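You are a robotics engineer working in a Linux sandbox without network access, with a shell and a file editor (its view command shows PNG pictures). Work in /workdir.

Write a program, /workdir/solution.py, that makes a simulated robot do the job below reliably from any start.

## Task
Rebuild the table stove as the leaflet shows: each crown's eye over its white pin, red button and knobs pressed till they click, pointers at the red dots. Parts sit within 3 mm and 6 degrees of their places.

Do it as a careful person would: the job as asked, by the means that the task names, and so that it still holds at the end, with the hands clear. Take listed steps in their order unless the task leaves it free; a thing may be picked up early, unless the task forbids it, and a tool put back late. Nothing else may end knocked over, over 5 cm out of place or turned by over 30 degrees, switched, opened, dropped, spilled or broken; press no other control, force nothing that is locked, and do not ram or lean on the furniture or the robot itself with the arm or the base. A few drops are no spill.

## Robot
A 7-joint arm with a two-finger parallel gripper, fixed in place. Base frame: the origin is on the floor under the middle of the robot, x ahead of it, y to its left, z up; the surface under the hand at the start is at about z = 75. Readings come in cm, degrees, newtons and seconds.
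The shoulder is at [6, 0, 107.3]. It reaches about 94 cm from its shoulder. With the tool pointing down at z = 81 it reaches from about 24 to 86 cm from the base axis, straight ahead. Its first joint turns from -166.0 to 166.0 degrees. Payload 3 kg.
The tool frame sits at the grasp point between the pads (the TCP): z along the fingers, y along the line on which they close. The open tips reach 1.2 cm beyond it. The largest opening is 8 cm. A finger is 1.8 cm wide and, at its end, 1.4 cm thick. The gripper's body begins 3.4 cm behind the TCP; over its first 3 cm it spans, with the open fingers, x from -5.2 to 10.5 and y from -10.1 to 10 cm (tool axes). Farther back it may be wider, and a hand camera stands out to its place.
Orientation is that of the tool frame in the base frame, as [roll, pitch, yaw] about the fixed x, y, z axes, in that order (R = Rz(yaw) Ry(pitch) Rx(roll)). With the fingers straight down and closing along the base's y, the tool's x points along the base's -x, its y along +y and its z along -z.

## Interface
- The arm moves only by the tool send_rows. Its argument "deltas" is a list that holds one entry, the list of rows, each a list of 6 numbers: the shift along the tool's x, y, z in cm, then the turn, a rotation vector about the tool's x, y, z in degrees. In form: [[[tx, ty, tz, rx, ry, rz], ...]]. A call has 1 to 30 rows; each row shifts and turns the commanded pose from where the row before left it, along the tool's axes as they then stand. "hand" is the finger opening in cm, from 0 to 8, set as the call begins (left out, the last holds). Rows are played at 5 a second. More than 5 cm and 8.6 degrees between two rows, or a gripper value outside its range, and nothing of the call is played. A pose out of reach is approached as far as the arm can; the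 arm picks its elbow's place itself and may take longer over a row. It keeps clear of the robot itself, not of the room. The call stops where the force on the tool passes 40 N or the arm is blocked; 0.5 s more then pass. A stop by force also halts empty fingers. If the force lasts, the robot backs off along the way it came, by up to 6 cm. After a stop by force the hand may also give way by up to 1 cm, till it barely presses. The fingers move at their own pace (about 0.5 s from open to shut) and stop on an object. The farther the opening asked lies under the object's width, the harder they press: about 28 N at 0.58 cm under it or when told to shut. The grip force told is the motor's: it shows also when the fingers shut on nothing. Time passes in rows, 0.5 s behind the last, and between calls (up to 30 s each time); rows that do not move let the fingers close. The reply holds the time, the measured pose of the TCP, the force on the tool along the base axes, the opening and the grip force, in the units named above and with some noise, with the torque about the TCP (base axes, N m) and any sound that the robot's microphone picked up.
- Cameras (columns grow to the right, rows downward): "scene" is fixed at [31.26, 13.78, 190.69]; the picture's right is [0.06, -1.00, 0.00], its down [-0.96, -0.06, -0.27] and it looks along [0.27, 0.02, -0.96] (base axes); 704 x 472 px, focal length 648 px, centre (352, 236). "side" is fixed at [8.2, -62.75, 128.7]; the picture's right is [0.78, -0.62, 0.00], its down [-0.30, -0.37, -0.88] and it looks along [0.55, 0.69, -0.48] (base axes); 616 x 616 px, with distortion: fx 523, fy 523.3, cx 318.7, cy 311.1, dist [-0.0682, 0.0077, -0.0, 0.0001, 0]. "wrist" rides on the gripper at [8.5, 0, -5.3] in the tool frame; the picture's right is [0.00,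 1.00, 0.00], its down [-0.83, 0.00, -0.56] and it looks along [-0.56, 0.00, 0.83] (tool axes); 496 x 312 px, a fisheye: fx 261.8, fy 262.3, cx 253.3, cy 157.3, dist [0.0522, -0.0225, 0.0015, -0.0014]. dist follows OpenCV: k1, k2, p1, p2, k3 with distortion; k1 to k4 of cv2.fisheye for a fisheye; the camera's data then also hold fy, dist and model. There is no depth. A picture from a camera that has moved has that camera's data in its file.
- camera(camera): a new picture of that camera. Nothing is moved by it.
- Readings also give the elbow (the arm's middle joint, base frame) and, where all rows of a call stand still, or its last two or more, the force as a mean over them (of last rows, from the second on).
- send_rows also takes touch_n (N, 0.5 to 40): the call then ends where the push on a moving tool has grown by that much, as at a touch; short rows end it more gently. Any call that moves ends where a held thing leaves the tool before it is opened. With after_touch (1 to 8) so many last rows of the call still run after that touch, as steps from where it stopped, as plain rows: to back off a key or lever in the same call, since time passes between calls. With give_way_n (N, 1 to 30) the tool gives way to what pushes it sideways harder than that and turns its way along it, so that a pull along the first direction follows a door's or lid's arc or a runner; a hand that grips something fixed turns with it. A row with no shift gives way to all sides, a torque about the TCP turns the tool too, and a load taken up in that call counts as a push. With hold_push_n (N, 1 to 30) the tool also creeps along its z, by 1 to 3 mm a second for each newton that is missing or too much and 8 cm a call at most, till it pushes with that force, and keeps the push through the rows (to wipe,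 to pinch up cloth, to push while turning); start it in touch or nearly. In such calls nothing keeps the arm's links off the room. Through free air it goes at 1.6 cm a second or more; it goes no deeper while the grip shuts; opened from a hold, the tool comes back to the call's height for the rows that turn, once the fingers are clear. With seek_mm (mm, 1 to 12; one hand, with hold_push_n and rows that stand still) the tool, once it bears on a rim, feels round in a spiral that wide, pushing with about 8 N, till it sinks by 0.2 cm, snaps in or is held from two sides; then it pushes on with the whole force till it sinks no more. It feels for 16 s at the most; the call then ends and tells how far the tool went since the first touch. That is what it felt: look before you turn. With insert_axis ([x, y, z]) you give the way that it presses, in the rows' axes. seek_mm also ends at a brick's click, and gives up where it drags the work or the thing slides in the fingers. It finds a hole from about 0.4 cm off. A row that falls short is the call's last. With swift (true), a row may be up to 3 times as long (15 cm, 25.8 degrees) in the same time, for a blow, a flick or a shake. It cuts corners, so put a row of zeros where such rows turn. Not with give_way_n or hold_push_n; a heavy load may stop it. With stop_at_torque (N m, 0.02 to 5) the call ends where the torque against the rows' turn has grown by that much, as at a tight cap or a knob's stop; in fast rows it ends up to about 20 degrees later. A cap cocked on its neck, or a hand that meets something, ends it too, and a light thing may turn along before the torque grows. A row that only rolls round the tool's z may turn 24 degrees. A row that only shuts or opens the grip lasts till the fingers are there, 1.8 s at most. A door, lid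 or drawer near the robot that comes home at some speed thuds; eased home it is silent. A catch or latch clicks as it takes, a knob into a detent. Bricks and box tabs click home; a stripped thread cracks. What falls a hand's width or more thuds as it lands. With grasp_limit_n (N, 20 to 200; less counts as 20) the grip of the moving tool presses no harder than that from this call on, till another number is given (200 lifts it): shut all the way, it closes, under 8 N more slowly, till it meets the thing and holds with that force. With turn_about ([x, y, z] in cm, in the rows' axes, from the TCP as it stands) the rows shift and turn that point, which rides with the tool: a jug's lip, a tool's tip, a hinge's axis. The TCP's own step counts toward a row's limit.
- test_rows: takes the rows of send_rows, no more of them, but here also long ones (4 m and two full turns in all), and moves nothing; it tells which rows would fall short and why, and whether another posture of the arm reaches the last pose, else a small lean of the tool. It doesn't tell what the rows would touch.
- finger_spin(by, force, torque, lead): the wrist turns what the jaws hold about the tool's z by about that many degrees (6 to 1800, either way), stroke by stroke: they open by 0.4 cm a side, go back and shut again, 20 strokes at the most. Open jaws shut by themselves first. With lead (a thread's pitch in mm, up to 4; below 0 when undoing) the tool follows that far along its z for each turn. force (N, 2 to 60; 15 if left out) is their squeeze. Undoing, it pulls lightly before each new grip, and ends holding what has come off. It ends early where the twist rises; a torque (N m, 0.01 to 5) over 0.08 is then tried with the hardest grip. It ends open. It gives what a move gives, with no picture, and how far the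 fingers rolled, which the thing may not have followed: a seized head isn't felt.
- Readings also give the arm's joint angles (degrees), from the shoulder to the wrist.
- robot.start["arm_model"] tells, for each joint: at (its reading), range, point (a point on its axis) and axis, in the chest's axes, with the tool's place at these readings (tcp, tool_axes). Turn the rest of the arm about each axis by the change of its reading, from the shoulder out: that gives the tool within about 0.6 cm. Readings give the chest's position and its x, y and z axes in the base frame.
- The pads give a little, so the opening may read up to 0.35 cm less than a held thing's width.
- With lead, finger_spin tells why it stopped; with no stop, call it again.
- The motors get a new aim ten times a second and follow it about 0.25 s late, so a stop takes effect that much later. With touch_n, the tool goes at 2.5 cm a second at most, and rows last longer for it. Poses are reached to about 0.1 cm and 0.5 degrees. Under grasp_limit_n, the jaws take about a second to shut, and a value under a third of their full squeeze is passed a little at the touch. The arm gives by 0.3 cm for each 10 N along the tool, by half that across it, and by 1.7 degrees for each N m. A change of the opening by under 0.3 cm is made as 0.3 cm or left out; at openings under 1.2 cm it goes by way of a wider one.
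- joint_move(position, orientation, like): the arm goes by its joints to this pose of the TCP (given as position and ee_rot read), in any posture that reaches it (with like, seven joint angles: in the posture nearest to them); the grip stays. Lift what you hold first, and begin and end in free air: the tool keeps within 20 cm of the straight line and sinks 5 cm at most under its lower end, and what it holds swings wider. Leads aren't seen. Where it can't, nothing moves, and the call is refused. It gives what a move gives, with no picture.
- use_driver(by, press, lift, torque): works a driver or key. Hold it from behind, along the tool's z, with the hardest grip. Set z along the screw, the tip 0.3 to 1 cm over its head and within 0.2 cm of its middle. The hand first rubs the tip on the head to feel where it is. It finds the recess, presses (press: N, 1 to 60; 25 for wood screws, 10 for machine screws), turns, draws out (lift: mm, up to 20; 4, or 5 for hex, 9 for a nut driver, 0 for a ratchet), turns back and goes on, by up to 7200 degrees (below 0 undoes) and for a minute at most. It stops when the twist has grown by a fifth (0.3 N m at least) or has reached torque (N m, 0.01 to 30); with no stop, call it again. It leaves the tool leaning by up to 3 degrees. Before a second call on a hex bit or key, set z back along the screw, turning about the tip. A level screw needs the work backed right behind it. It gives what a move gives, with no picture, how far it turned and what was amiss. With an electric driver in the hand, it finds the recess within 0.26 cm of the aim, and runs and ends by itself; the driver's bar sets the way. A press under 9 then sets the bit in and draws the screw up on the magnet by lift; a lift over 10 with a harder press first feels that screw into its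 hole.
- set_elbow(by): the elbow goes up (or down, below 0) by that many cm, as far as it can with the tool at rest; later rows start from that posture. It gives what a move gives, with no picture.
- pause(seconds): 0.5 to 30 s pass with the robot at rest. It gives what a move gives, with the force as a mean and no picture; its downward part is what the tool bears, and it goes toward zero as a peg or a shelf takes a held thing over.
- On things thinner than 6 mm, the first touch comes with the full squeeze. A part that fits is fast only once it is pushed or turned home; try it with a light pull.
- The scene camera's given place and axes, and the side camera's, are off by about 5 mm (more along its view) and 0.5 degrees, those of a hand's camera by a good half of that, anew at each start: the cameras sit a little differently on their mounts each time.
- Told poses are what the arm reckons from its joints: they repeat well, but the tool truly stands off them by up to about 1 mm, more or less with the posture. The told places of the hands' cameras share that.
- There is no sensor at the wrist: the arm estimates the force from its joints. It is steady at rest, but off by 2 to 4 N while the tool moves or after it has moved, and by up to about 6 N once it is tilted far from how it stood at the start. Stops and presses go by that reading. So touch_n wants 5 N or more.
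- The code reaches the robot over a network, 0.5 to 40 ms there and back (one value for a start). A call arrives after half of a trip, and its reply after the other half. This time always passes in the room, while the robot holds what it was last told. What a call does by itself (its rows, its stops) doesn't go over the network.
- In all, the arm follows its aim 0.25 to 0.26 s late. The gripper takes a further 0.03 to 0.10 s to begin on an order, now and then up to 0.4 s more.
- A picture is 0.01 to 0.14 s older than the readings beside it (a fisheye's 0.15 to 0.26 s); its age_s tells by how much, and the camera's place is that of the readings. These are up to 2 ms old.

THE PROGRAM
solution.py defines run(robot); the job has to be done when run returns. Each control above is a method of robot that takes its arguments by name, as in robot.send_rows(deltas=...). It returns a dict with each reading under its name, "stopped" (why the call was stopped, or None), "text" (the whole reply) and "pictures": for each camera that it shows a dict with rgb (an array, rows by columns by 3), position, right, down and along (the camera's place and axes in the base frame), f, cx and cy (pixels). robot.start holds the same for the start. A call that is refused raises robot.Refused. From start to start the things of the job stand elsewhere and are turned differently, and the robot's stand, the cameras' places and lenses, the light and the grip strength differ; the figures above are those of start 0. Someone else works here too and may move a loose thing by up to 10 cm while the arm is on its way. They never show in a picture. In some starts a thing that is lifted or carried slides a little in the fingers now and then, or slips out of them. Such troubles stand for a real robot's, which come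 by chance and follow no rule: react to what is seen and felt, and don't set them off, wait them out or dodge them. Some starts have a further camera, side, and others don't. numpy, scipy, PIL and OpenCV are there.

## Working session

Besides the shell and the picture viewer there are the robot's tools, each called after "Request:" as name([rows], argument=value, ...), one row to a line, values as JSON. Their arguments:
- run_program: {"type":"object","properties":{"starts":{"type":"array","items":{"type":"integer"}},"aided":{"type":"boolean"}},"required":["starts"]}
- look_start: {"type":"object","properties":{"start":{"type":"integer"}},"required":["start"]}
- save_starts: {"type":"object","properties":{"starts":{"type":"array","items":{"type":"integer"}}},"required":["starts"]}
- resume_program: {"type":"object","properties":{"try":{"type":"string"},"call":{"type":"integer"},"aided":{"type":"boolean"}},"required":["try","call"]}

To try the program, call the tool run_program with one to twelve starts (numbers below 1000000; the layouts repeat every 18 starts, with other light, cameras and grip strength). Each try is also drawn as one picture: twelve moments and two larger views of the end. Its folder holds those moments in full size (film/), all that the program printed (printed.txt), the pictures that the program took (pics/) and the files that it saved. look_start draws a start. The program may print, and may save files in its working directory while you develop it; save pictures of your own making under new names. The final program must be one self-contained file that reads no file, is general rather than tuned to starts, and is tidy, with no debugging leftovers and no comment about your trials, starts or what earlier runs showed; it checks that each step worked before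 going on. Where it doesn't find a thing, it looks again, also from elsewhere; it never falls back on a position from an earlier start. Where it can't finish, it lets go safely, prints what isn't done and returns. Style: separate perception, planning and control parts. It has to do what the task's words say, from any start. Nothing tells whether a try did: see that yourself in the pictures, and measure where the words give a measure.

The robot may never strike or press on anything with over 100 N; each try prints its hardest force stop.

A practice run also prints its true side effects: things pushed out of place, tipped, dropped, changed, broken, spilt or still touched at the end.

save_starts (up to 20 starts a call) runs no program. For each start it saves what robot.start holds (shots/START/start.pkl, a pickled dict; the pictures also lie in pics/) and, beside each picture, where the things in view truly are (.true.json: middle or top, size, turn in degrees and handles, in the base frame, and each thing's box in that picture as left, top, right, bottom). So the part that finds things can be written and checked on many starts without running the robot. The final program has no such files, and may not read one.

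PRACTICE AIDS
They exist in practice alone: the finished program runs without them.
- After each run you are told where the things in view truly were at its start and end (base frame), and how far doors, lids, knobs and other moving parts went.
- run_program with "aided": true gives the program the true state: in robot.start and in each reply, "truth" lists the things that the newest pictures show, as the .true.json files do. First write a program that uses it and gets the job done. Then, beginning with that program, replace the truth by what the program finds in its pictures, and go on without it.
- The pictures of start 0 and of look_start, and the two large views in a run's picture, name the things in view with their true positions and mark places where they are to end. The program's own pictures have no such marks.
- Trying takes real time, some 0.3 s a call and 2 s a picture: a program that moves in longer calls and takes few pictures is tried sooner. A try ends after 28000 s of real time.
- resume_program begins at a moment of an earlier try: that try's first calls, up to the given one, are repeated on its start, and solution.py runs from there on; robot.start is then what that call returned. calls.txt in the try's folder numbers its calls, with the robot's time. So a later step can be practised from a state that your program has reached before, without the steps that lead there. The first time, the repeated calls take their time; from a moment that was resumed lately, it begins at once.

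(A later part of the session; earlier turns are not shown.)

```bash
cd /workdir && sed -n 1,400p src/g_task.py
```

```text
# ============================================================================
# The job: look, take, carry, seat and check each part in turn
# ============================================================================

ATTEMPTS, PULLS = 14, 3
ENTRY = {RING: 0.5, LARGE_CROWN: 0.9, SMALL_CROWN: 0.9, LARGE_LID: 0.7, SMALL_LID: 0.7,
         SUPPORT: 0.7, KNOB: 1.4, BUTTON: 1.0}  # height over its seat at which a part begins to engage
CLICKING = (KNOB, BUTTON)
AT_A_GLANCE, ON_CLOSE_LOOK, ON_INSPECTION = (0.26, 0.28, 3.5), (0.32, 0.38, 5.0), (0.4, 0.6, 6.0)


def misplacement(part, stove):
    """How far a part is off its seat: sideways (cm), upwards at its rim (cm) and in turn (degrees)."""
    error = inverse(stove @ part.seat) @ part.pose
    height = error[2, 3] + part.kind.radius * math.sin(math.radians(min(lean_of(error), 90)))
    twisted = abs(wrap(yaw_of(error), part.kind.period)) if part.kind.period else 0.0
    return np.array([math.hypot(*carry(error, part.kind.middle)[:2]), height, twisted])


class Job:
    def __init__(self, robot):
        self.arm = Arm(robot)
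        self.cameras = Cameras(robot, self.arm)
        self.place = Workplace()
        self.first_view = View(robot.start["pictures"]["scene"])
        self.held = self.grasp = self.goal = self.tangle = None
        self.shunned, self.side, self.disturbed = [], -1, False

    # ---- getting about ------------------------------------------------------

    def room(self, *without):
        return Room(self.place, self.arm.shoulder, self.held, *without)

    def travel(self, goal, load=None):
        if self.arm.elbow_drift > (75 if self.held else 48):
            self.arm.draw_in(Posture(self.arm.shoulder, self.arm.pose).bearing)
        if self.held:
            load = carry(inverse(self.grasp.hold), cloud_of(self.held.kind.model, 1.0))
        legs = route(self.room(), self.arm.pose, self.arm.roll, goal, self.arm.width, load)
        if legs is None:
            raise Setback("there is no free way")
        for leg in legs:
            try:
                self.arm.follow(leg)
            finally:
                self.check_grip()

    def park(self):
        """Move the arm out of the scene camera's sight."""
        if self.place.board is None:
            ahead = carry(self.first_view.frame, (0, 0, 110))
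            self.arm.draw_in(math.degrees(math.atan2(ahead[1], ahead[0])) + 75 * self.side)
        else:
            self.travel(drawn_in(yaw_of(self.place.board) + 90 + 65 * self.side))

    # ---- looking -------------------------------------------------------------

    def views_of(self, point, distance, tilts):
        """Wrist pictures of a point from different sides, as far as the arm gets there."""
        self.arm.grip(8.0)
        views = []
        for tool in viewpoints(self.room(), self.cameras.mount, point, distance, tilts, self.arm.heading):
            self.travel(tool)
            views.append(self.cameras.wrist())
        return views

    def read_furniture(self, view, stove):
        """Note the stove, the board and the leaflet as a scene picture shows them."""
        board = find_board(view, stove)
        if board.score < CREDIBLE and self.place.board is None:
            raise Setback("the board is not to be seen")
        if board.score >= CREDIBLE:
            self.place.board = board.pose
        self.place.move_stove(stove)
        leaflet = find_leaflet(view, self.place.board)
        self.place.leaflet = leaflet.pose if leaflet.score > CREDIBLE else leaflet_stand(self.place.board)

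    def get_bearings(self):
        """Find the stove, then calibrate both cameras on it."""
        view = self.first_view
        for _ in range(4):
            try:
                stove = find_stove(view)
                if stove.score < CREDIBLE:
                    raise Setback("the stove is not to be seen")
                self.read_furniture(view, stove.pose)
                self.calibrate_wrist_camera()
                self.calibrate_scene_camera()
                return
            except Setback as setback:
                print(f"Looking again: {setback}.")
                self.park()
                self.side = -self.side
                view = self.cameras.view("scene")
        raise Setback("the stove was not found")

    def calibrate_wrist_camera(self):
        views = self.views_of(self.place.stove[:3, 3], 25, (0, -20, 20, 0, 20, -20))
        if len(views) < 3:
            raise Setback("the stove is out of reach")
        rough = best_fits(FITTINGS, [self.place.stove], views, 3.0, leeway(1, 1, 1, 2, 2, 3), 2, reaches=COARSE)[0]
        stove, correction = calibrate(views, rough.pose)
        if min(rate(FITTINGS, stove, [view]) for view in views) < CREDIBLE:
            raise Setback("the stove is not where it was seen")
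        self.cameras.corrections["wrist"] = correction
        self.place.move_stove(stove)

    def calibrate_scene_camera(self):
        self.park()
        view, stove = self.cameras.view("scene"), self.place.stove
        seen = best_fits(FITTINGS, [stove], [view], 2.5, leeway(2, 2, 1.5, 0.01, 0.01, 1))[0]
        if seen.score < CREDIBLE:
            raise Setback("the stove is not where it was seen")
        view.place(stove @ inverse(seen.pose) @ view.frame)
        self.cameras.corrections["scene"] = inverse(view.told) @ view.frame
        self.read_furniture(view, stove)
        self.place.take_stock(view)

    def survey(self):
        """Look over the whole table again; returns the picture."""
        self.park()
        view = self.cameras.view("scene")
        masked = [view.behind(self.place.seated_bodies())]
        if fit(FITTINGS, self.place.stove, masked, leeway(0.1, 0.1, 0.1, 0.1, 0.1, 0.2), least=0.2).score < CONVINCING:
            self.find_moved_stove(view)
        self.read_furniture(view, self.place.stove)
        self.place.take_stock(view)
        return view

    def find_moved_stove(self, view):
        self.place.move_stove(find_stove(view, self.place.seated_solids()).pose)
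        if not self.track_stove(self.views_of(self.place.stove[:3, 3], 30, (0, 0))):
            raise Setback("the stove is not to be seen")

    def track_stove(self, views, about=np.eye(4)):
        """Measure the stove anew, most exactly around a place on it; False if it isn't there."""
        if not views:
            return False
        views = [view.behind(self.place.part_bodies()) for view in views]
        slack = leeway(0.15, 0.15, *((0.1, 0.15, 0.15) if len(views) > 1 else (0.01, 0.02, 0.02)), 0.3)
        found = fit(FITTINGS, self.place.stove, views, slack, about, least=0.1)
        if found.score < CONVINCING:
            found = by_score([found, *best_fits(FITTINGS, [self.place.stove], views, 2.0, leeway(1, 1, 0.4, 2, 2, 3),
                                                about=about, reaches=COARSE, least=0.1)])[0]
        if found.score >= CREDIBLE:
            self.place.move_stove(found.pose)
        return found.score >= CREDIBLE

    def track_board(self, views, point):
        """Measure the board anew, most exactly around a point."""
        views = [view.behind(self.place.bodies()) for view in views]
        found = fit(BOARD, self.place.board, views, leeway(0.1, 0.1, 0.002, 0.002, 0.002, 0.1),
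                    pose(carry(inverse(self.place.board), point)), least=0.05)
        if found.score > CONVINCING:
            self.place.board = found.pose

    def examine(self, part, point):
        """Look closely at a point, from further sides if the part's turn is in doubt; True if it is there."""
        kind, views = part.kind, []
        for tilts in ((0, 0), (-12, -12, -12)):
            views += self.views_of(point, 17 + kind.radius, tilts)
            if not views:
                return False
            self.track_board(views, point)
            masked = [view.behind(self.place.fixed_bodies(part)) for view in views]
            found = find_near(part, point, masked, self.place)
            middle = carry(found.pose, kind.middle)
            if (found.score < CREDIBLE or np.linalg.norm(middle - point) > 7
                    or any(p.seated and p.kind is kind and p.overlaps(kind, middle) for p in self.place.parts)):
                return False
            self.place.note(part, found.pose)
            if marks_seen(kind, found.pose, masked) > CREDIBLE:
                break
            point = middle
        part.on_cloth = kind is SUPPORT and any(
            find_cloth(view, self.place, part.middle, kind.radius + 0.3) is not None for view in views)
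        return True

    def search_views(self):
        """Pictures that between them show the whole table: from either side, then with the wrist camera."""
        yield self.survey()
        self.side = -self.side
        yield self.survey()
        for spot in sorted(self.place.spots(27), key=lambda point: np.linalg.norm(point - self.place.stove[:3, 3])):
            yield from self.views_of(spot, 38, (0,))

    def locate(self, part):
        """Find a loose part: where it was last seen, else wherever a picture suggests; True if found."""
        if part.pose is not None and self.examine(part, part.middle):
            return True
        part.pose, tried = None, []
        for view in self.search_views():
            fresh = distinct([*tried, *self.place.candidates(part, view)], 2.0)[len(tried):]
            for point in fresh[:2]:
                tried.append(point)
                if self.examine(part, point):
                    return True
        part.pose = None
        return self.examine(part, carry(self.place.stove @ part.seat, part.kind.middle))

    # ---- taking and holding ----------------------------------------------------

    def approach(self, part, plan):
        """Bring the hand over a part and look once more; False if it lies otherwise than planned."""
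        grasp, source = plan
        self.arm.grip(grasp.opening)
        self.travel(backed_off(source @ grasp.take, 4.0))
        view = self.cameras.wrist().behind(self.place.fixed_bodies(part))
        found = refit(part.kind, source, [view], leeway(0.12, 0.12, 0.05, 0.4, 0.4, 0.6), grasp.take)
        if found.score < (FAINT + CREDIBLE) / 2:
            raise Setback("it is no longer where it was")
        part.pose = found.pose
        return gap(found.pose, source)[1] < 6

    def take(self, part, targets=None, least=0.1, barred=()):
        """Pick up a part so that it can be brought to one of its targets; False if there is no way."""
        for _ in range(3):
            plan = plan_grasp(self.room(part), part, targets, [*self.shunned, *barred], least)
            if plan is None:
                return False
            if self.approach(part, plan):
                self.close_on(part, plan.grasp)
                self.lift(4.5)
                return True
        raise Setback("it is not clear how it lies")

    def close_on(self, part, grasp):
        goal = part.pose @ grasp.take
        self.arm.settle(backed_off(goal, 2.4))
        for _ in range(2):
            way = goal[:3, 3] - self.arm.pose[:3, 3]
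            if np.linalg.norm(way) > 0.25:
                self.arm.feel(way, 0.25, TOUCH_FORCE + 1)
        if gap(self.arm.pose, goal)[0] > 0.35:
            self.shunned.append(goal)
            raise Setback("the hand met something on its way down")
        self.arm.grip(0.0)
        if self.arm.empty or abs(self.arm.width - grasp.width) > (0.8 if part.kind.wide else 0.4):
            raise Setback("the fingers did not close on it")
        self.held, self.grasp, self.shunned = part, grasp, []

    def lift(self, height):
        part = self.held
        stopped = self.arm.feel(height * (part.pose[:3, 2] if lean_of(part.pose) < 5 else UP), 0.5, 2 * TOUCH_FORCE)
        self.check_grip()
        if stopped:
            self.release()
            raise Setback("it does not come away")
        part.clicked = False

    def check_grip(self):
        """Notice a part that has left the fingers; it is first looked for under the hand."""
        if self.held and (self.arm.empty or self.arm.width < self.grasp.width - 0.9):
            self.held.pose = self.place.flat_on_ground(self.arm.pose @ inverse(self.grasp.hold))
            self.held, self.disturbed = None, True
            raise Setback("it slipped out of the fingers")

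    def look_at_hand(self):
        """Measure how the part sits in the fingers; returns the picture."""
        view = self.cameras.wrist()
        self.check_grip()
        found = find_in_hand(self.held.kind, self.arm.pose, self.grasp.hold, view)
        if found.score < FAINT:
            raise Setback("it does not sit in the fingers as it should")
        self.held.pose = found.pose
        self.grasp = self.grasp._replace(hold=inverse(found.pose) @ self.arm.pose)
        return view

    def release(self):
        """Open the fingers where they are and draw them clear."""
        self.held.pose, self.held = self.arm.pose @ inverse(self.grasp.hold), None
        self.arm.grip(release_opening(self.grasp))
        self.arm.follow(straight(self.arm.pose, backed_off(self.arm.pose, 5.5), 1.2))

    def lower_to(self, resting):
        """Carry the held part over a pose, lower it till it touches and let it go."""
        self.travel(shift(z=3.0) @ resting @ self.grasp.hold)
        idle = self.arm.rest()
        self.arm.feel(-UP * 3.2, 0.2)
        self.check_grip()
        self.arm.ease(-UP, idle)
        self.release()

    def set_down(self):
        """Stand the held part on a free spot."""
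        part, room = self.held, self.room()
        part.pose = self.arm.pose @ inverse(self.grasp.hold)
        resting = plan_set_down(room, part.kind, self.grasp, free_spots(self.place, room, part)[:16:4])
        if resting is None:
            raise Setback("there is no place to set it down")
        self.lower_to(resting)
        part.pose = self.place.flat_on_ground(part.pose)

    def let_go(self):
        """Get back to an empty, open hand above the work."""
        try:
            self.check_grip()
            if self.held:
                self.disturbed = True
                self.arm.play(straight(self.arm.pose, shift(z=2.5) @ self.arm.pose, 1.0))
                self.set_down()
        except Setback as setback:
            print(f"Letting go: {setback}.")
        if self.held:
            self.arm.feel(-UP * (self.arm.pose[2, 3] - TABLE_LEVEL), 0.4)
            self.held.pose, self.held = self.arm.pose @ inverse(self.grasp.hold), None
        self.arm.grip(min(8.0, max(self.arm.opening, self.arm.width + 1.0, 1.3)))
        if self.arm.pose[2, 3] < TABLE_LEVEL + 25:
            self.arm.play(straight(self.arm.pose, backed_off(self.arm.pose, 4.0), 1.2))

    # ---- seating ---------------------------------------------------------------

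    def seats(self, part):
        return twins(part.kind, self.place.stove @ part.seat)

    def over_seat(self, part, height):
        """The tool's pose that holds the part at a height over its seat."""
        twin = nearest_twin(part.kind, self.place.stove @ part.seat, self.goal)
        if not part.kind.period:
            twin = twin @ turn("z", yaw_of(inverse(twin) @ self.goal))
        return twin @ shift(z=height) @ self.grasp.hold

    def bring_to_seat(self, part):
        """Carry the held part over its seat."""
        _, self.goal = plan_release(self.room(), part.kind, self.seats(part), self.grasp)
        if self.goal is None:
            raise Setback("it can't be seated as it is held")
        self.travel(self.over_seat(part, ENTRY[part.kind] + 2.5))

    def line_up(self, part):
        """Hold the part just over its seat, judging both in the same picture."""
        height = ENTRY[part.kind] + 0.7
        for _ in range(6):
            planned = self.grasp.hold
            if not self.track_stove([self.look_at_hand()], part.seat):
                raise Setback("the stove is not where it was seen")
            distance, angle = gap(self.arm.pose, self.over_seat(part, height))
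            if distance < 0.3 and angle < 2:
                return
            if gap(planned, self.grasp.hold)[1] > 8:
                self.bring_to_seat(part)
            else:
                self.arm.settle(self.over_seat(part, height), DESCENT_SHIFT)

    def insert(self, part):
        """Lower the part into its seat by touch; True if it went home."""
        self.arm.settle(self.over_seat(part, ENTRY[part.kind] + 0.3))
        down, home = -self.place.stove[:3, 2], self.over_seat(part, 0.0)[:3, 3]
        idle, self.arm.clicks = self.arm.rest(), 0

        def way_left():
            return (home - self.arm.pose[:3, 3]) @ down

        for force in (TOUCH_FORCE, TOUCH_FORCE + 1):
            if way_left() > 0.2:
                self.arm.feel(down * (way_left() + 0.2), 0.1, force)
        self.check_grip()
        if way_left() > 0.4 and not part.kind.wide:
            self.arm.seek(down)
            self.check_grip()
        done = way_left() < (0.33 if part.kind.wide else 0.4)
        if done and part.kind in CLICKING:
            self.arm.press_until_click(down, idle)
            done = part.clicked = self.arm.clicks > 0
        self.arm.ease(down, idle)
        return done

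    def seat(self, part):
        self.look_at_hand()
        self.bring_to_seat(part)
        for _ in range(4):
            self.line_up(part)
            if self.insert(part):
                self.release()
                return
            self.arm.feel(self.place.stove[:3, 2], 0.4, 2 * TOUCH_FORCE)
            self.arm.settle(self.over_seat(part, ENTRY[part.kind] + 0.7), DESCENT_SHIFT)
        raise Setback("it does not go into its seat")

    # ---- checking ----------------------------------------------------------------

    def sits_well(self, part, views, limits):
        """Judge from pictures whether a part is on its seat, its marks included."""
        kind, views = part.kind, [view.behind(self.place.bodies(part)) for view in views]
        found = fit_turn(kind, self.place.stove @ part.seat, views, leeway(0.3, 0.3, 0.15, 2, 2, 4), pose(kind.middle), 0.15)
        if found.score < CREDIBLE or marks_seen(kind, found.pose, views) < FAINT:
            return False
        part.pose = found.pose
        return bool((misplacement(part, self.place.stove) < limits).all())

    def passes_close_look(self, part, limits):
        middle = carry(self.place.stove @ part.seat, part.kind.middle)
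        views = self.views_of(middle, 17 + part.kind.radius, (0, 0, 0))
        return self.track_stove(views, part.seat) and self.sits_well(part, views, limits)

    def is_home(self, part):
        """Whether a part that counts as loose is on its seat after all, as when it fell onto it."""
        near = (misplacement(part, self.place.stove) < 2 * np.array(ON_CLOSE_LOOK)).all()
        return near and (part.clicked or part.kind not in CLICKING) and self.passes_close_look(part, ON_CLOSE_LOOK)
```

```bash
cd /workdir && sed -n 401,900p src/g_task.py
```

```text
    def verify(self, part):
        """Check the seating from where the hand is and, in doubt, from more sides."""
        self.arm.grip(8.0)
        views = [self.cameras.wrist()]
        return (self.track_stove(views, part.seat) and self.sits_well(part, views, AT_A_GLANCE)
                or self.passes_close_look(part, ON_CLOSE_LOOK))

    def inspect(self):
        """Look the stove over; a part that no longer sits right counts as loose again."""
        for _ in range(2):
            views = self.views_of(self.place.stove[:3, 3], 28, (0, 0, 0))
            if self.track_stove(views):
                break
            self.survey()
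        else:
            raise Setback("the stove is not to be seen")
        for part in reversed(self.place.parts):
            if part.seated and share_in_sight(part.kind.model, part.pose,
                                              [view.behind(self.place.bodies(part)) for view in views]) > 0.3:
                part.seated = self.sits_well(part, views, ON_INSPECTION) or self.passes_close_look(part, ON_INSPECTION)
        self.disturbed = False

    # ---- a cloth that clings to a pan support --------------------------------------

    def look_at_cloth(self, point):
        """The points covered by the cloth near a point, from a picture that has it in the middle."""
        cloth = None
        for tilt in (12, 0, 24):
            for view in self.views_of(point, 48, (tilt,)):
                cloth = find_cloth(view, self.place, point, 35)
            if cloth is not None:
                if np.linalg.norm(cloth.mean(0) - point) < 7:
                    break
                point = cloth.mean(0)
        if cloth is None:
            raise Setback("the cloth is not to be seen")
        return cloth

    def find_anchor(self, home):
        """Measure the table's front edge; returns the pose of a support that is hooked on it."""
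        guess = place_at_edge(self.room(), home)
        views = self.views_of(guess[:3, 3], 25, (0, 0))
        if not views or (edge := find_table_edge(views, guess)).score < CONVINCING:
            raise Setback("the table's edge is not to be seen")
        return hooked_on(edge.pose)

    def clear_lane(self, part):
        self.place.reserved = lane = lane_between(self.place, self.tangle.anchor[:3, 3], self.tangle.home)
        for other in self.place.parts:
            if (other is not part and not other.seated and other.pose is not None
                    and distance_to(lane, other.middle) < other.kind.radius + 1 and self.locate(other)):
                self.move_aside(other)

    def drag(self, part, cloth, goal, swing):
        """Move a support with its cloth to a pose, or as far as one grasp allows, turning it by about `swing`."""
        way, covered = part.pose[:3, 3] - goal[:3, 3], grasps_under(cloth, part.pose)
        for share, spare in [(0, 0), *itertools.product((0.25, 0.45, 0.65), (0, -45, 45, -90, 90))]:
            stop = self.place.flat_on_ground(pose(share * way) @ goal) if share else goal

            def targets(source, stop=stop, spare=spare):
                return [nearest_twin(SUPPORT, stop, turn("z", swing) @ source) @ turn("z", spare)]

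            if self.take(part, targets, barred=covered):
                self.look_at_hand()
                self.lower_to(*targets(part.pose))
                return
        raise Setback("no grasp is in reach")

    def untangle(self, part):
        """The next step in freeing a support: hook it on the table's edge, or pull the cloth off it there."""
        cloth = self.look_at_cloth(part.middle)
        tangle = self.tangle = self.tangle or Tangle(cloth.mean(0), part.pose, self.find_anchor(cloth.mean(0)))
        snag = find_snag(part.middle, cloth)
        swing = swing_to_trail(tangle.anchor, part.middle, snag)
        if tangle.pulls == PULLS:
            self.drag(part, cloth, tangle.origin, swing)
            raise Impasse(f"a cloth is caught fast on the {part.name}")
        self.clear_lane(part)
        hooked = nearest_twin(SUPPORT, tangle.anchor, part.pose)
        aside, inwards, _ = carry(inverse(tangle.anchor), part.pose[:3, 3])
        if abs(aside) < 4 and abs(inwards) < 1.5 and gap(part.pose, hooked)[1] < 15 and abs(swing) < 55:
            self.pinch_cloth(plan_pinch(self.room(part), part.middle, snag, cloth))
            self.pull_cloth(plan_pull(self.room(part), part.middle, snag, self.arm.pose[:3, 3]))
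        else:
            self.drag(part, cloth, tangle.anchor, swing)

    def pinch_cloth(self, tool):
        if tool is None:
            raise Setback("the cloth is out of reach")
        self.arm.grip(7.0)
        self.travel(shift(z=5) @ tool)
        self.arm.feel(-UP * 7.5, 0.3, TOUCH_FORCE + 1)
        self.arm.pinch_up()
        if self.arm.empty:
            raise Setback("the fingers did not close on the cloth")

    def drop_cloth(self):
        self.tangle.cloth = self.arm.pose[:3, 3]
        self.arm.grip(5.0)
        self.arm.rise_to(self.arm.pose[2, 3] + 8)

    def pull_cloth(self, pull):
        """Wind the pinched cloth round the fingers and pull it slowly through the waypoints."""
        arm = self.arm
        if len(pull) < 3:
            raise Setback("there is no room to pull the cloth")
        self.tangle.pulls += 1
        arm.play(straight(arm.pose, pose(pull[0][:3, 3], arm.pose[:3, :3]), 1.0))
        arm.play(sweep(arm.shoulder, arm.pose, arm.roll, pull[0]))
        arm.tug(through(pull, 0.2))
        self.drop_cloth()

    def put_cloth_back(self, part):
        """Bring the freed cloth home: in the fingers as far as the arm reaches, then with the support as a rake."""
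        home, before = self.tangle.home, math.inf
        while True:
            self.place.reserved = cloth = self.look_at_cloth(self.tangle.cloth)
            middle = self.tangle.cloth = cloth.mean(0)
            left = np.linalg.norm(middle - home)
            if left < 3 or left > before - 0.5:
                break
            before, room = left, self.room()
            pinch, goal = reaching_out(room, middle + 1.5 * UP), plan_cloth_release(room, middle, home)
            if pinch is not None and goal is not None and gap(pinch, goal)[0] > 6:
                self.pinch_cloth(pinch)
                self.travel(goal, HANGING_CLOTH)
                self.drop_cloth()
            elif self.locate(part):
                self.rake(part, rake_stroke(self.place, cloth, home))
        self.tangle = None

    def rake(self, part, stroke):
        """Take the support along as much of a stroke as the arm reaches, and set it down."""
        for last in range(len(stroke), len(stroke) // 2, -2):
            ends = twins(SUPPORT, stroke[last - 1])
            if self.take(part, lambda _: ends):
                break
        else:
            return
        self.look_at_hand()
        _, goal = plan_release(self.room(), SUPPORT, ends, self.grasp)
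        if goal is not None:
            tools = [T @ inverse(ends[0]) @ goal @ self.grasp.hold for T in stroke[:last]]
            self.travel(tools[0])
            self.arm.play(tools, touch_n=2 * TOUCH_FORCE)
            self.arm.follow(through([self.arm.pose, shift(z=3) @ self.arm.pose, shift(z=3) @ tools[0]], 1.2))
            self.check_grip()
        self.set_down()

    # ---- the leaflet's steps -----------------------------------------------------

    def move_aside(self, part, least=0.1):
        """Stand a part upright on a free spot; False if there is no way to take it."""
        if not self.take(part, least=least):
            return False
        self.set_down()
        return True

    def make_room(self, part):
        """For a part that can't be seated from where it lies: move it, or else what hems it in."""
        if self.move_aside(part):
            return
        for other in self.place.neighbours(part):
            if plan_grasp(self.room(part, other), part, shunned=self.shunned):
                if self.locate(other) and self.move_aside(other):
                    return
        self.shunned = []
        if not self.move_aside(part, least=-0.3):
            raise Setback("no grasp is in reach")

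    def advance(self, part):
        """Seat a part, or do what has to be done first."""
        found = self.locate(part)
        part.seated = found and self.is_home(part)
        if self.disturbed:
            self.inspect()
        if part is not self.next_part():
            return
        for other in self.place.in_the_way(part):
            other.seated = False
            if self.locate(other) and self.place.on_stove(other.middle):
                self.make_room(other)
                return
        if not found:
            raise Setback("it is not to be seen")
        if part.on_cloth:
            self.untangle(part)
        elif self.tangle and part.kind is SUPPORT:
            self.put_cloth_back(part)
        elif self.take(part, lambda _: self.seats(part)):
            self.seat(part)
            part.seated = self.verify(part)
            if not part.seated:
                self.disturbed = True
                raise Setback("it does not sit right")
        else:
            self.make_room(part)

    def next_part(self):
        return next((part for part in self.place.parts if not part.seated), None)

    def rebuild(self):
        self.get_bearings()
        attempts = collections.Counter()
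        while attempts[part := self.next_part()] < ATTEMPTS:
            attempts[part] += 1
            try:
                if part is None:
                    self.inspect()
                    if self.next_part() is None:
                        return
                else:
                    self.advance(part)
            except Setback as setback:
                print(f"The {part.name if part else 'last look'}: {setback}.")
                self.let_go()
        raise Setback("too many attempts have failed")


def run(robot):
    job = Job(robot)
    try:
        job.rebuild()
        job.park()
    except (Setback, Impasse, robot.Refused) as setback:
        print(f"Stopped: {setback}.")
        job.let_go()
    missing = [part.name for part in job.place.parts if not part.seated]
    print(f"Not done: {', '.join(missing)}." if missing else "The stove is rebuilt.")
```

```bash
cd /workdir && cat dev/ed.py dev/tail.py dev/lib.py dev/q2.py dev/mk.py dev/x3.py; ls runs | tail -8
```

```text
def sub(f,a,b,n=1):
    s=open(f).read(); assert s.count(a)>=1,(f,a); open(f,'w').write(s.replace(a,b) if n==0 else s.replace(a,b,n))
def between(f,a,b,new):
    s=open(f).read(); i=s.index(a); j=s.index(b,i) if b else len(s); open(f,'w').write(s[:i]+new+s[j:])
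A,B,C,D,E,F,G=[f'/workdir/src/{x}.py' for x in ('a_geometry','b_models','c_camera','d_perception','e_planning','f_control','g_task')]
TAIL='/workdir/dev/tail.py'
# ---- development only ----
import pickle, time, sys, traceback
def _P(T): return None if T is None else f"({T[0,3]:.2f} {T[1,3]:.2f} {T[2,3]:.2f} yaw {yaw_of(T):.1f} lean {lean_of(T):.1f})"
def _U(T): u=untwist(T); return f"[{u[0]:.2f} {u[1]:.2f} {u[2]:.2f} | {np.degrees(u[3]):.1f} {np.degrees(u[4]):.1f} {np.degrees(u[5]):.1f}]"
class _Rec:
    def __init__(s,r): s.r=r; s.start=r.start; s.Refused=r.Refused; s.log=[('start',None,r.start)]; s.last=r.start
    def __getattr__(s,n):
        def call(**k):
            out=getattr(s.r,n)(**k); s.log.append((n,k,out))
            if n!='camera':
                s.last=out
                if out.get('stopped') or out.get('heard') or 'short' in out.get('text',''): _say('   !',str(out.get('stopped'))[:60],out.get('heard'),out['position'],out['force'],out['grip_width'], 'SHORT' if 'short' in out['text'] else '')
            return out
        return call
_R=[None]; _LOG=[]
def _say(*a):
    line=f"#{len(_R[0].log)-1} t{_R[0].last['clock']:.0f} "+' '.join(map(str,a)); _LOG.append(line)
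    if _VERBOSE: _print(line)
_VERBOSE=False; _print=print
def print(*a): _say('>>>',*a); _VERBOSE or _print(_LOG[-1])
def _wrap(owner,name,fmt):
    f=getattr(owner,name) if owner else globals()[name]
    def g(*a,**k):
        r=f(*a,**k)
        try: _say(name,fmt(r,*a))
        except Exception as e: _say(name,'fmt',repr(e))
        return r
    if owner: setattr(owner,name,g)
    else: globals()[name]=g
def _desc(T):
    p=Posture(np.array([6,0,107.3]),T); l,h=lean_and_heading(T); return f"head {h:.0f} lean {np.degrees(np.linalg.norm(l)):.0f} reach {p.reach:.1f} bend {p.bend:.0f} roll {p.roll:.0f}"
_wrap(None,'calibrate',lambda r,v,s:f"{len(v)} views stove {_P(r[0])} corr {_U(r[1])} rates {[round(float(rate(FITTINGS,r[0],[x])),2) for x in v]}")
_wrap(Workplace,'take_stock',lambda r,w,*a:'; '.join(f"{p.name} {_P(p.pose)}" for p in w.parts if not p.seated))
_wrap(Job,'examine',lambda r,j,p,pt:f"{p.name} at {np.round(pt,1)} -> {r} {_P(p.pose)}")
_wrap(None,'find_in_hand',lambda r,k,tool,hold,v:f"score {r.score:.2f} change {_U(inverse(hold)@inverse(r.pose)@tool)} width {_R[0].last['grip_width']}")
_wrap(None,'plan_grasp',lambda r,room,p,*a:f"{p.name} "+(f"cost {r.grasp.cost:.1f} {_U(r.grasp.take@DOWN)} {_desc(r.source@r.grasp.take)}" if r else 'NONE'))
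_wrap(None,'plan_set_down',lambda r,room,k,g,s:f"{_P(r)} {_desc(r@g.hold)}")
_wrap(Workplace,'candidates',lambda r,w,p,v:f"{p.name} {[np.round(x,1).tolist() for x in r]}")
_wrap(Job,'insert',lambda r,j,p:f"{p.name} {r} left {_U(inverse(j.over_seat(p,0))@j.arm.pose)} {_desc(j.arm.pose)} j7 {j.arm.roll}")
_wrap(Job,'sits_well',lambda r,j,p,v,l:f"{p.name} {r} {len(v)}v {_U(inverse(j.place.stove@p.seat)@p.pose)} sight {share_in_sight(p.kind.model,p.pose,[x.behind(j.place.bodies(p)) for x in v]):.2f}")
_wrap(Arm,'draw_in',lambda r,a,b:f"{b:.0f} {a.state['joint angles']}")
_wrap(Job,'advance',lambda r,j,p:f"==== {p.name} {p.seated}")
_wrap(Job,'inspect',lambda r,j:f"==== {[p.name for p in j.place.parts if not p.seated]}")
_wrap(None,'find_stove',lambda r,*a:f"{r.score:.2f} {_P(r.pose)}")
_fit0=fit; _id0=identify; _ft0=fit_turn
def fit(*a,**k):
    r=_fit0(*a,**k); c=sys._getframe(1).f_code.co_name
    if c in('find_near','track_stove','track_board','survey'): _say('  fit in',c,f"score {r.score:.2f} change {_U(inverse(a[1]@(a[4] if len(a)>4 else np.eye(4)))@r.pose@(a[4] if len(a)>4 else np.eye(4)))}")
    return r
def fit_turn(*a,**k):
    r=_ft0(*a,**k); c=sys._getframe(1).f_code.co_name
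    if c in('refit','sits_well') and a[0].marks: _say('  turn in',c,f"score {r.score:.2f} marks {marks_seen(a[0],r.pose,a[2]):.2f} change {_U(inverse(a[1])@r.pose)}")
    return r
_rf0=refit
def refit(*a,**k):
    r=_rf0(*a,**k)
    if sys._getframe(1).f_code.co_name=='approach': _say('  refit',f"score {r.score:.2f} marks {marks_seen(a[0],r.pose,a[2]):.2f} change {_U(inverse(a[1])@r.pose)}")
    return r
def identify(*a,**k):
    r=_id0(*a,**k)
    if sys._getframe(1).f_code.co_name=='find_near': _say('  identify',f"{len(a[2])} views score {r.score:.2f} marks {marks_seen(a[0],r.pose,a[2]):.2f} {_P(r.pose)}")
    return r
_SNAP={}
def _snap(j):
    w=j.place
    return dict(stove=w.stove,board=w.board,leaflet=w.leaflet,parts=[(p.pose,p.seated) for p in w.parts],corr=dict(j.cameras.corrections),mount=j.cameras.mount,shoulder=j.arm.shoulder,side=j.side,opening=j.arm.opening)
_adv0=Job.advance
def _adv(j,p):
    _SNAP[len(_R[0].log)-1]=_snap(j); return _adv0(j,p)
Job.advance=_adv
_wrap(Job,'is_home',lambda r,j,p:f"{p.name} {r}")
_wrap(Job,'look_at_cloth',lambda r,j,p:f"{np.round(r.mean(0),1)} area {len(r)/4:.0f} home {j.tangle and np.round(j.tangle.home,1)}")
_wrap(None,'plan_pinch',lambda r,*a:f"{_P(r)} {_desc(r)}")
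_wrap(None,'plan_cloth_release',lambda r,*a:r is not None and f"{_P(r)} {_desc(r)}")
_wrap(None,'rake_stroke',lambda r,*a:f"{_P(r[0])} -> {_P(r[-1])}")
_wrap(None,'plan_pull',lambda r,*a:f"{len(r)} {_P(r[0])} {_desc(r[0])} -> {_P(r[-1])} {_desc(r[-1])}")
_wrap(None,'find_table_edge',lambda r,v,g:f"{r.score:.2f} {_P(r.pose)} {_U(inverse(g)@r.pose)}")
_wrap(None,'swing_to_trail',lambda r,*a:f'{r:.0f}')
_wrap(Arm,'pinch_up',lambda r,a:f'{a.state["position"]} {a.state["force"]} width {a.width}')
_wrap(None,'find_snag',lambda r,s,c:f'{np.round(r-s,1)}')
_tug0=Arm.tug
def _tug(a,poses):
    n=len(_R[0].log); _tug0(a,poses)
    _say('   tug',a.width,' '.join(f"{o['position'][0]:.1f}:{-o['force'][0]:.0f}"+('!' if o['stopped'] else '') for _,_,o in _R[0].log[n-1:]))
Arm.tug=_tug
_run=run
def run(robot):
    _R[0]=_Rec(robot); t0=time.process_time()
    try: _run(_R[0])
    except Exception: _print(traceback.format_exc())
    finally:
        _say('cpu',round(time.process_time()-t0))
        open('log.txt','w').write('\n'.join(_LOG)+'\n')
        for n,k,o in _R[0].log:
            for p in o.get('pictures',{}).values(): p['rgb']=cv2.imencode('.png',np.asarray(p['rgb'],np.uint8))[1]
        pickle.dump(_R[0].log,open('rec.pkl','wb')); pickle.dump(_SNAP,open('snap.pkl','wb'))
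import glob,pickle,sys,os,time
sys.path.insert(0,'/workdir/dev')
from mont import mont
for f in sorted(glob.glob('/workdir/src/*.py')): exec(compile(open(f).read(),f,'exec'))
def load(run): return {s['name']:s for s in pickle.load(open(glob.glob(f'/workdir/runs/{run}*/shots.pkl')[0],'rb'))}
def draw(view,items,centre=None,size=None,sc=3,gamma=0.65):
    im=(255*(view.rgb[:,:,::-1]/255.)**gamma).astype(np.uint8)
    o=np.zeros(2)
    if centre is not None:
        c=view.project(np.array(centre,float)); o=np.round(c-size/2)
        im=cv2.warpAffine(im,np.float32([[1,0,-o[0]],[0,1,-o[1]]]),(size,size))
    im=cv2.resize(im,None,fx=sc,fy=sc,interpolation=cv2.INTER_CUBIC)
    for m,T in items:
        ol=Outline(m,T,view,3.0)
        if not len(ol.points): continue
        ol.search(T,2.0); ms=ol.misses(T)
        for p,me,d in zip(ol.pixels(T),ol.merit,ms):
            col=(0,255,0) if me>0.4 and abs(d)<0.7 else (0,0,255)
            q=((p-o+0.5)*sc-0.5)*8
            cv2.circle(im,(int(q[0]),int(q[1])),6,col,-1,cv2.LINE_AA,3)
    return im
def rect(view,T,half,res):
    hx,hy=(half,half) if np.isscalar(half) else half
    X,Y=np.meshgrid(np.arange(-hx,hx,res),np.arange(hy,-hy,-res))
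    return np.clip(sample(view.rgb,view.project(carry(T,np.stack([X,Y,0*X],-1))))[:,:,::-1],0,255).astype(np.uint8)
import json
def st(i): return pickle.load(open(f'/workdir/shots/{i}/start.pkl','rb'))
def truth(i):
    d={}
    for f in glob.glob(f'/workdir/shots/{i}/pics/*.true.json'):
        for t in json.load(open(f))['things']: d[(t['name'],tuple(t['centre']))]=t
    return list(d.values())
def tool_of(p): return pose(p['tcp'],Rotation.from_euler('xyz',p['ee_rot'],degrees=True).as_matrix())
def P(T): return f"({T[0,3]:.2f} {T[1,3]:.2f} {T[2,3]:.2f} yaw {yaw_of(T):.1f} lean {lean_of(T):.1f})"
def U(T): u=untwist(T); return f"[{u[0]:.2f} {u[1]:.2f} {u[2]:.2f} | {np.degrees(u[3]):.1f} {np.degrees(u[4]):.1f} {np.degrees(u[5]):.1f}]"
def place_of(i):
    d=pickle.load(open('/workdir/dev/places.pkl','rb'))[i]; w=Workplace(); w.stove,w.board,w.leaflet=d['stove'],d['board'],d['leaflet']
    for p,T in zip(w.parts,d['parts']): p.pose=T
    return w
def desc(sh,T):
    p=Posture(sh,T); l,h=lean_and_heading(T); return f"head {h:.0f} lean {np.degrees(np.linalg.norm(l)):.0f} reach {p.reach:.1f} bend {p.bend:.0f} swiv {p.swivel:.0f} roll {p.roll:.0f}"
import re
class Rec:
    def __init__(s,run):
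        s.dir=glob.glob(f'/workdir/runs/{run}*')[0]; s.log=pickle.load(open(s.dir+'/rec.pkl','rb')); s.txt=open(s.dir+'/log.txt').read()
        m=re.findall(r'corr \[(.*?)\]',s.txt); u=np.array(m[-1].replace('|','').split(),float) if m else np.zeros(6); s.corr=twist(np.r_[u[:3],np.radians(u[3:])])
    def state(s,i):
        while 'position' not in s.log[i][2]: i-=1
        return s.log[i][2]
    def tool(s,i): r=s.state(i); return pose(r['position'],Rotation.from_euler('xyz',r['ee_rot'],degrees=True).as_matrix())
    def pics(s,a,b): return [i for i in range(a,min(b+1,len(s.log))) if s.log[i][0]=='camera']
    def view(s,i):
        (n,p),=s.log[i][2]['pictures'].items(); p=dict(p); p['rgb']=cv2.imdecode(p['rgb'],1)
        return View(p,s.corr).behind([(finger_shadow(s.state(i)['grip_width']),s.tool(i))]) if n=='wrist' else View(p)
def grid(ims,n,path='/workdir/v/a.png'):
    ims=list(ims)
    while len(ims)%n: ims.append(0*ims[0])
    cv2.imwrite(path,np.vstack([np.hstack(ims[i:i+n]) for i in range(0,len(ims),n)]))
class Replay:
    class Refused(Exception): pass
    class End(Exception): pass
    def __init__(s,run,upto=10**9):
        s.rec=Rec(run); s.i=0; s.upto=upto; s.start=s._dec(s.rec.log[0][2])
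    def _dec(s,o):
        o=dict(o)
        if 'pictures' in o: o['pictures']={n:{**p,'rgb':cv2.imdecode(p['rgb'],1)} for n,p in o['pictures'].items()}
        return o
    def __getattr__(s,n):
        def call(**k):
            s.i+=1
            if s.i>s.upto or s.rec.log[s.i][0]!=n: raise Replay.End(f'{s.i} {n}')
            return s._dec(s.rec.log[s.i][2])
        return call
exec(open('/workdir/dev/lib.py').read())
r=Rec(sys.argv[1]); ids=r.pics(int(sys.argv[2]),int(sys.argv[3])); print(ids)
ims=[]
for i in ids:
    v=r.view(i); im=(255*(v.rgb[:,:,::-1]/255.)**0.75).astype(np.uint8); im=cv2.resize(im,(744,468),interpolation=cv2.INTER_CUBIC); cv2.putText(im,str(i),(10,30),0,1,(0,255,0),2); ims.append(im)
grid(ims,2)
# usage: mk.py exp.py run@call [run@call ...] ; builds a dev solution.py which resumes with injected state
import sys,pickle,base64,glob,os,subprocess,numpy as np
os.chdir('/workdir'); snaps=[]
for a in sys.argv[2:]:
    run,call=a.split('@'); f=f'dev/snap/{run}.pkl'
    if not os.path.exists(f): f=f'runs/{run}/snap.pkl'
    S=pickle.load(open(f,'rb')); k=max(c for c in S if c<=int(call)); s=dict(S[k])
    log=pickle.load(open(f'runs/{run}/rec.pkl','rb')); i=int(call)
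    while 'position' not in log[i][2]: i-=1
    s['at']=log[i][2]['position']; s['name']=a
    if os.path.exists(f'dev/snap/{run}.extra.pkl'): s.update(pickle.load(open(f'dev/snap/{run}.extra.pkl','rb')))
    snaps.append(s)
subprocess.run(['./build.sh','dev'],stdout=subprocess.DEVNULL)
open('solution.py','a').write(f'''
import base64
_STATES=pickle.loads(base64.b64decode({base64.b64encode(pickle.dumps(snaps))!r}))
def _job(robot):
    s=min(_STATES,key=lambda s:np.linalg.norm(np.array(s['at'])-robot.start['position'])); _print('state',s['name'])
    a=Arm.__new__(Arm); a.robot=robot; a.state=robot.start; a.shoulder=s['shoulder']; a.opening=robot.start['grip_width']; a.clicks=0
    c=Cameras.__new__(Cameras); c.robot=robot; c.arm=a; c.mount=s['mount']; c.corrections=s['corr']
    A0,C0,V0=Arm,Cameras,View; g=globals(); g['Arm']=lambda r:a; g['Cameras']=lambda r,x:c; g['View']=lambda p:None
    class R: start={{'pictures':{{'scene':None}}}}
    j=Job(R); g['Arm'],g['Cameras'],g['View']=A0,C0,V0
    w=j.place; w.stove,w.board,w.leaflet=s['stove'],s['board'],s['leaflet']; j.side=s['side']; j.s=s
    for p,(T,seated) in zip(w.parts,s['parts']): p.pose,p.seated=T,seated
    return j
def _tr(robot,tag,cam='scene'):
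    r=robot.camera(camera=cam)
    _print(f"#{{len(_R[0].log)-1}}",tag,[(t['name'][:6],t['centre'],t.get('yaw'),t.get('tilt')) for t in r.get('truth',[]) if any(x in t['name'] for x in ('napkin','towel','support','board')) and t['centre'][2]<83.9 and not (t['name'][0]=='r' and abs(t['centre'][1]+28.6)<1)])
'''+open(sys.argv[1]).read())

_tug0=Arm.tug
def _tug(a,poses):
    n=len(_R[0].log); _tug0(a,poses)
    _print('   pull',a.width,' '.join(f"{o['position'][0]:.1f}:{-o['force'][0]:.0f}"+('!' if o['stopped'] else '') for _,_,o in _R[0].log[n-1:]))
Arm.tug=_tug
def _run(robot):
    j=_job(robot); part=j.next_part(); _tr(robot,'start')
    for n in range(9):
        if not part.on_cloth and j.tangle is None and n: break
        try: j.advance(part)
        except Setback as e: print(e); j.let_go()
        except Impasse as e: print(e); j.let_go(); break
        _tr(robot,f'step {n}')
    j.park(); _tr(robot,'end')
049_start7
050_start7
051_start7
052_start7
053_start19
053_start20
053_start25
053_start33
```

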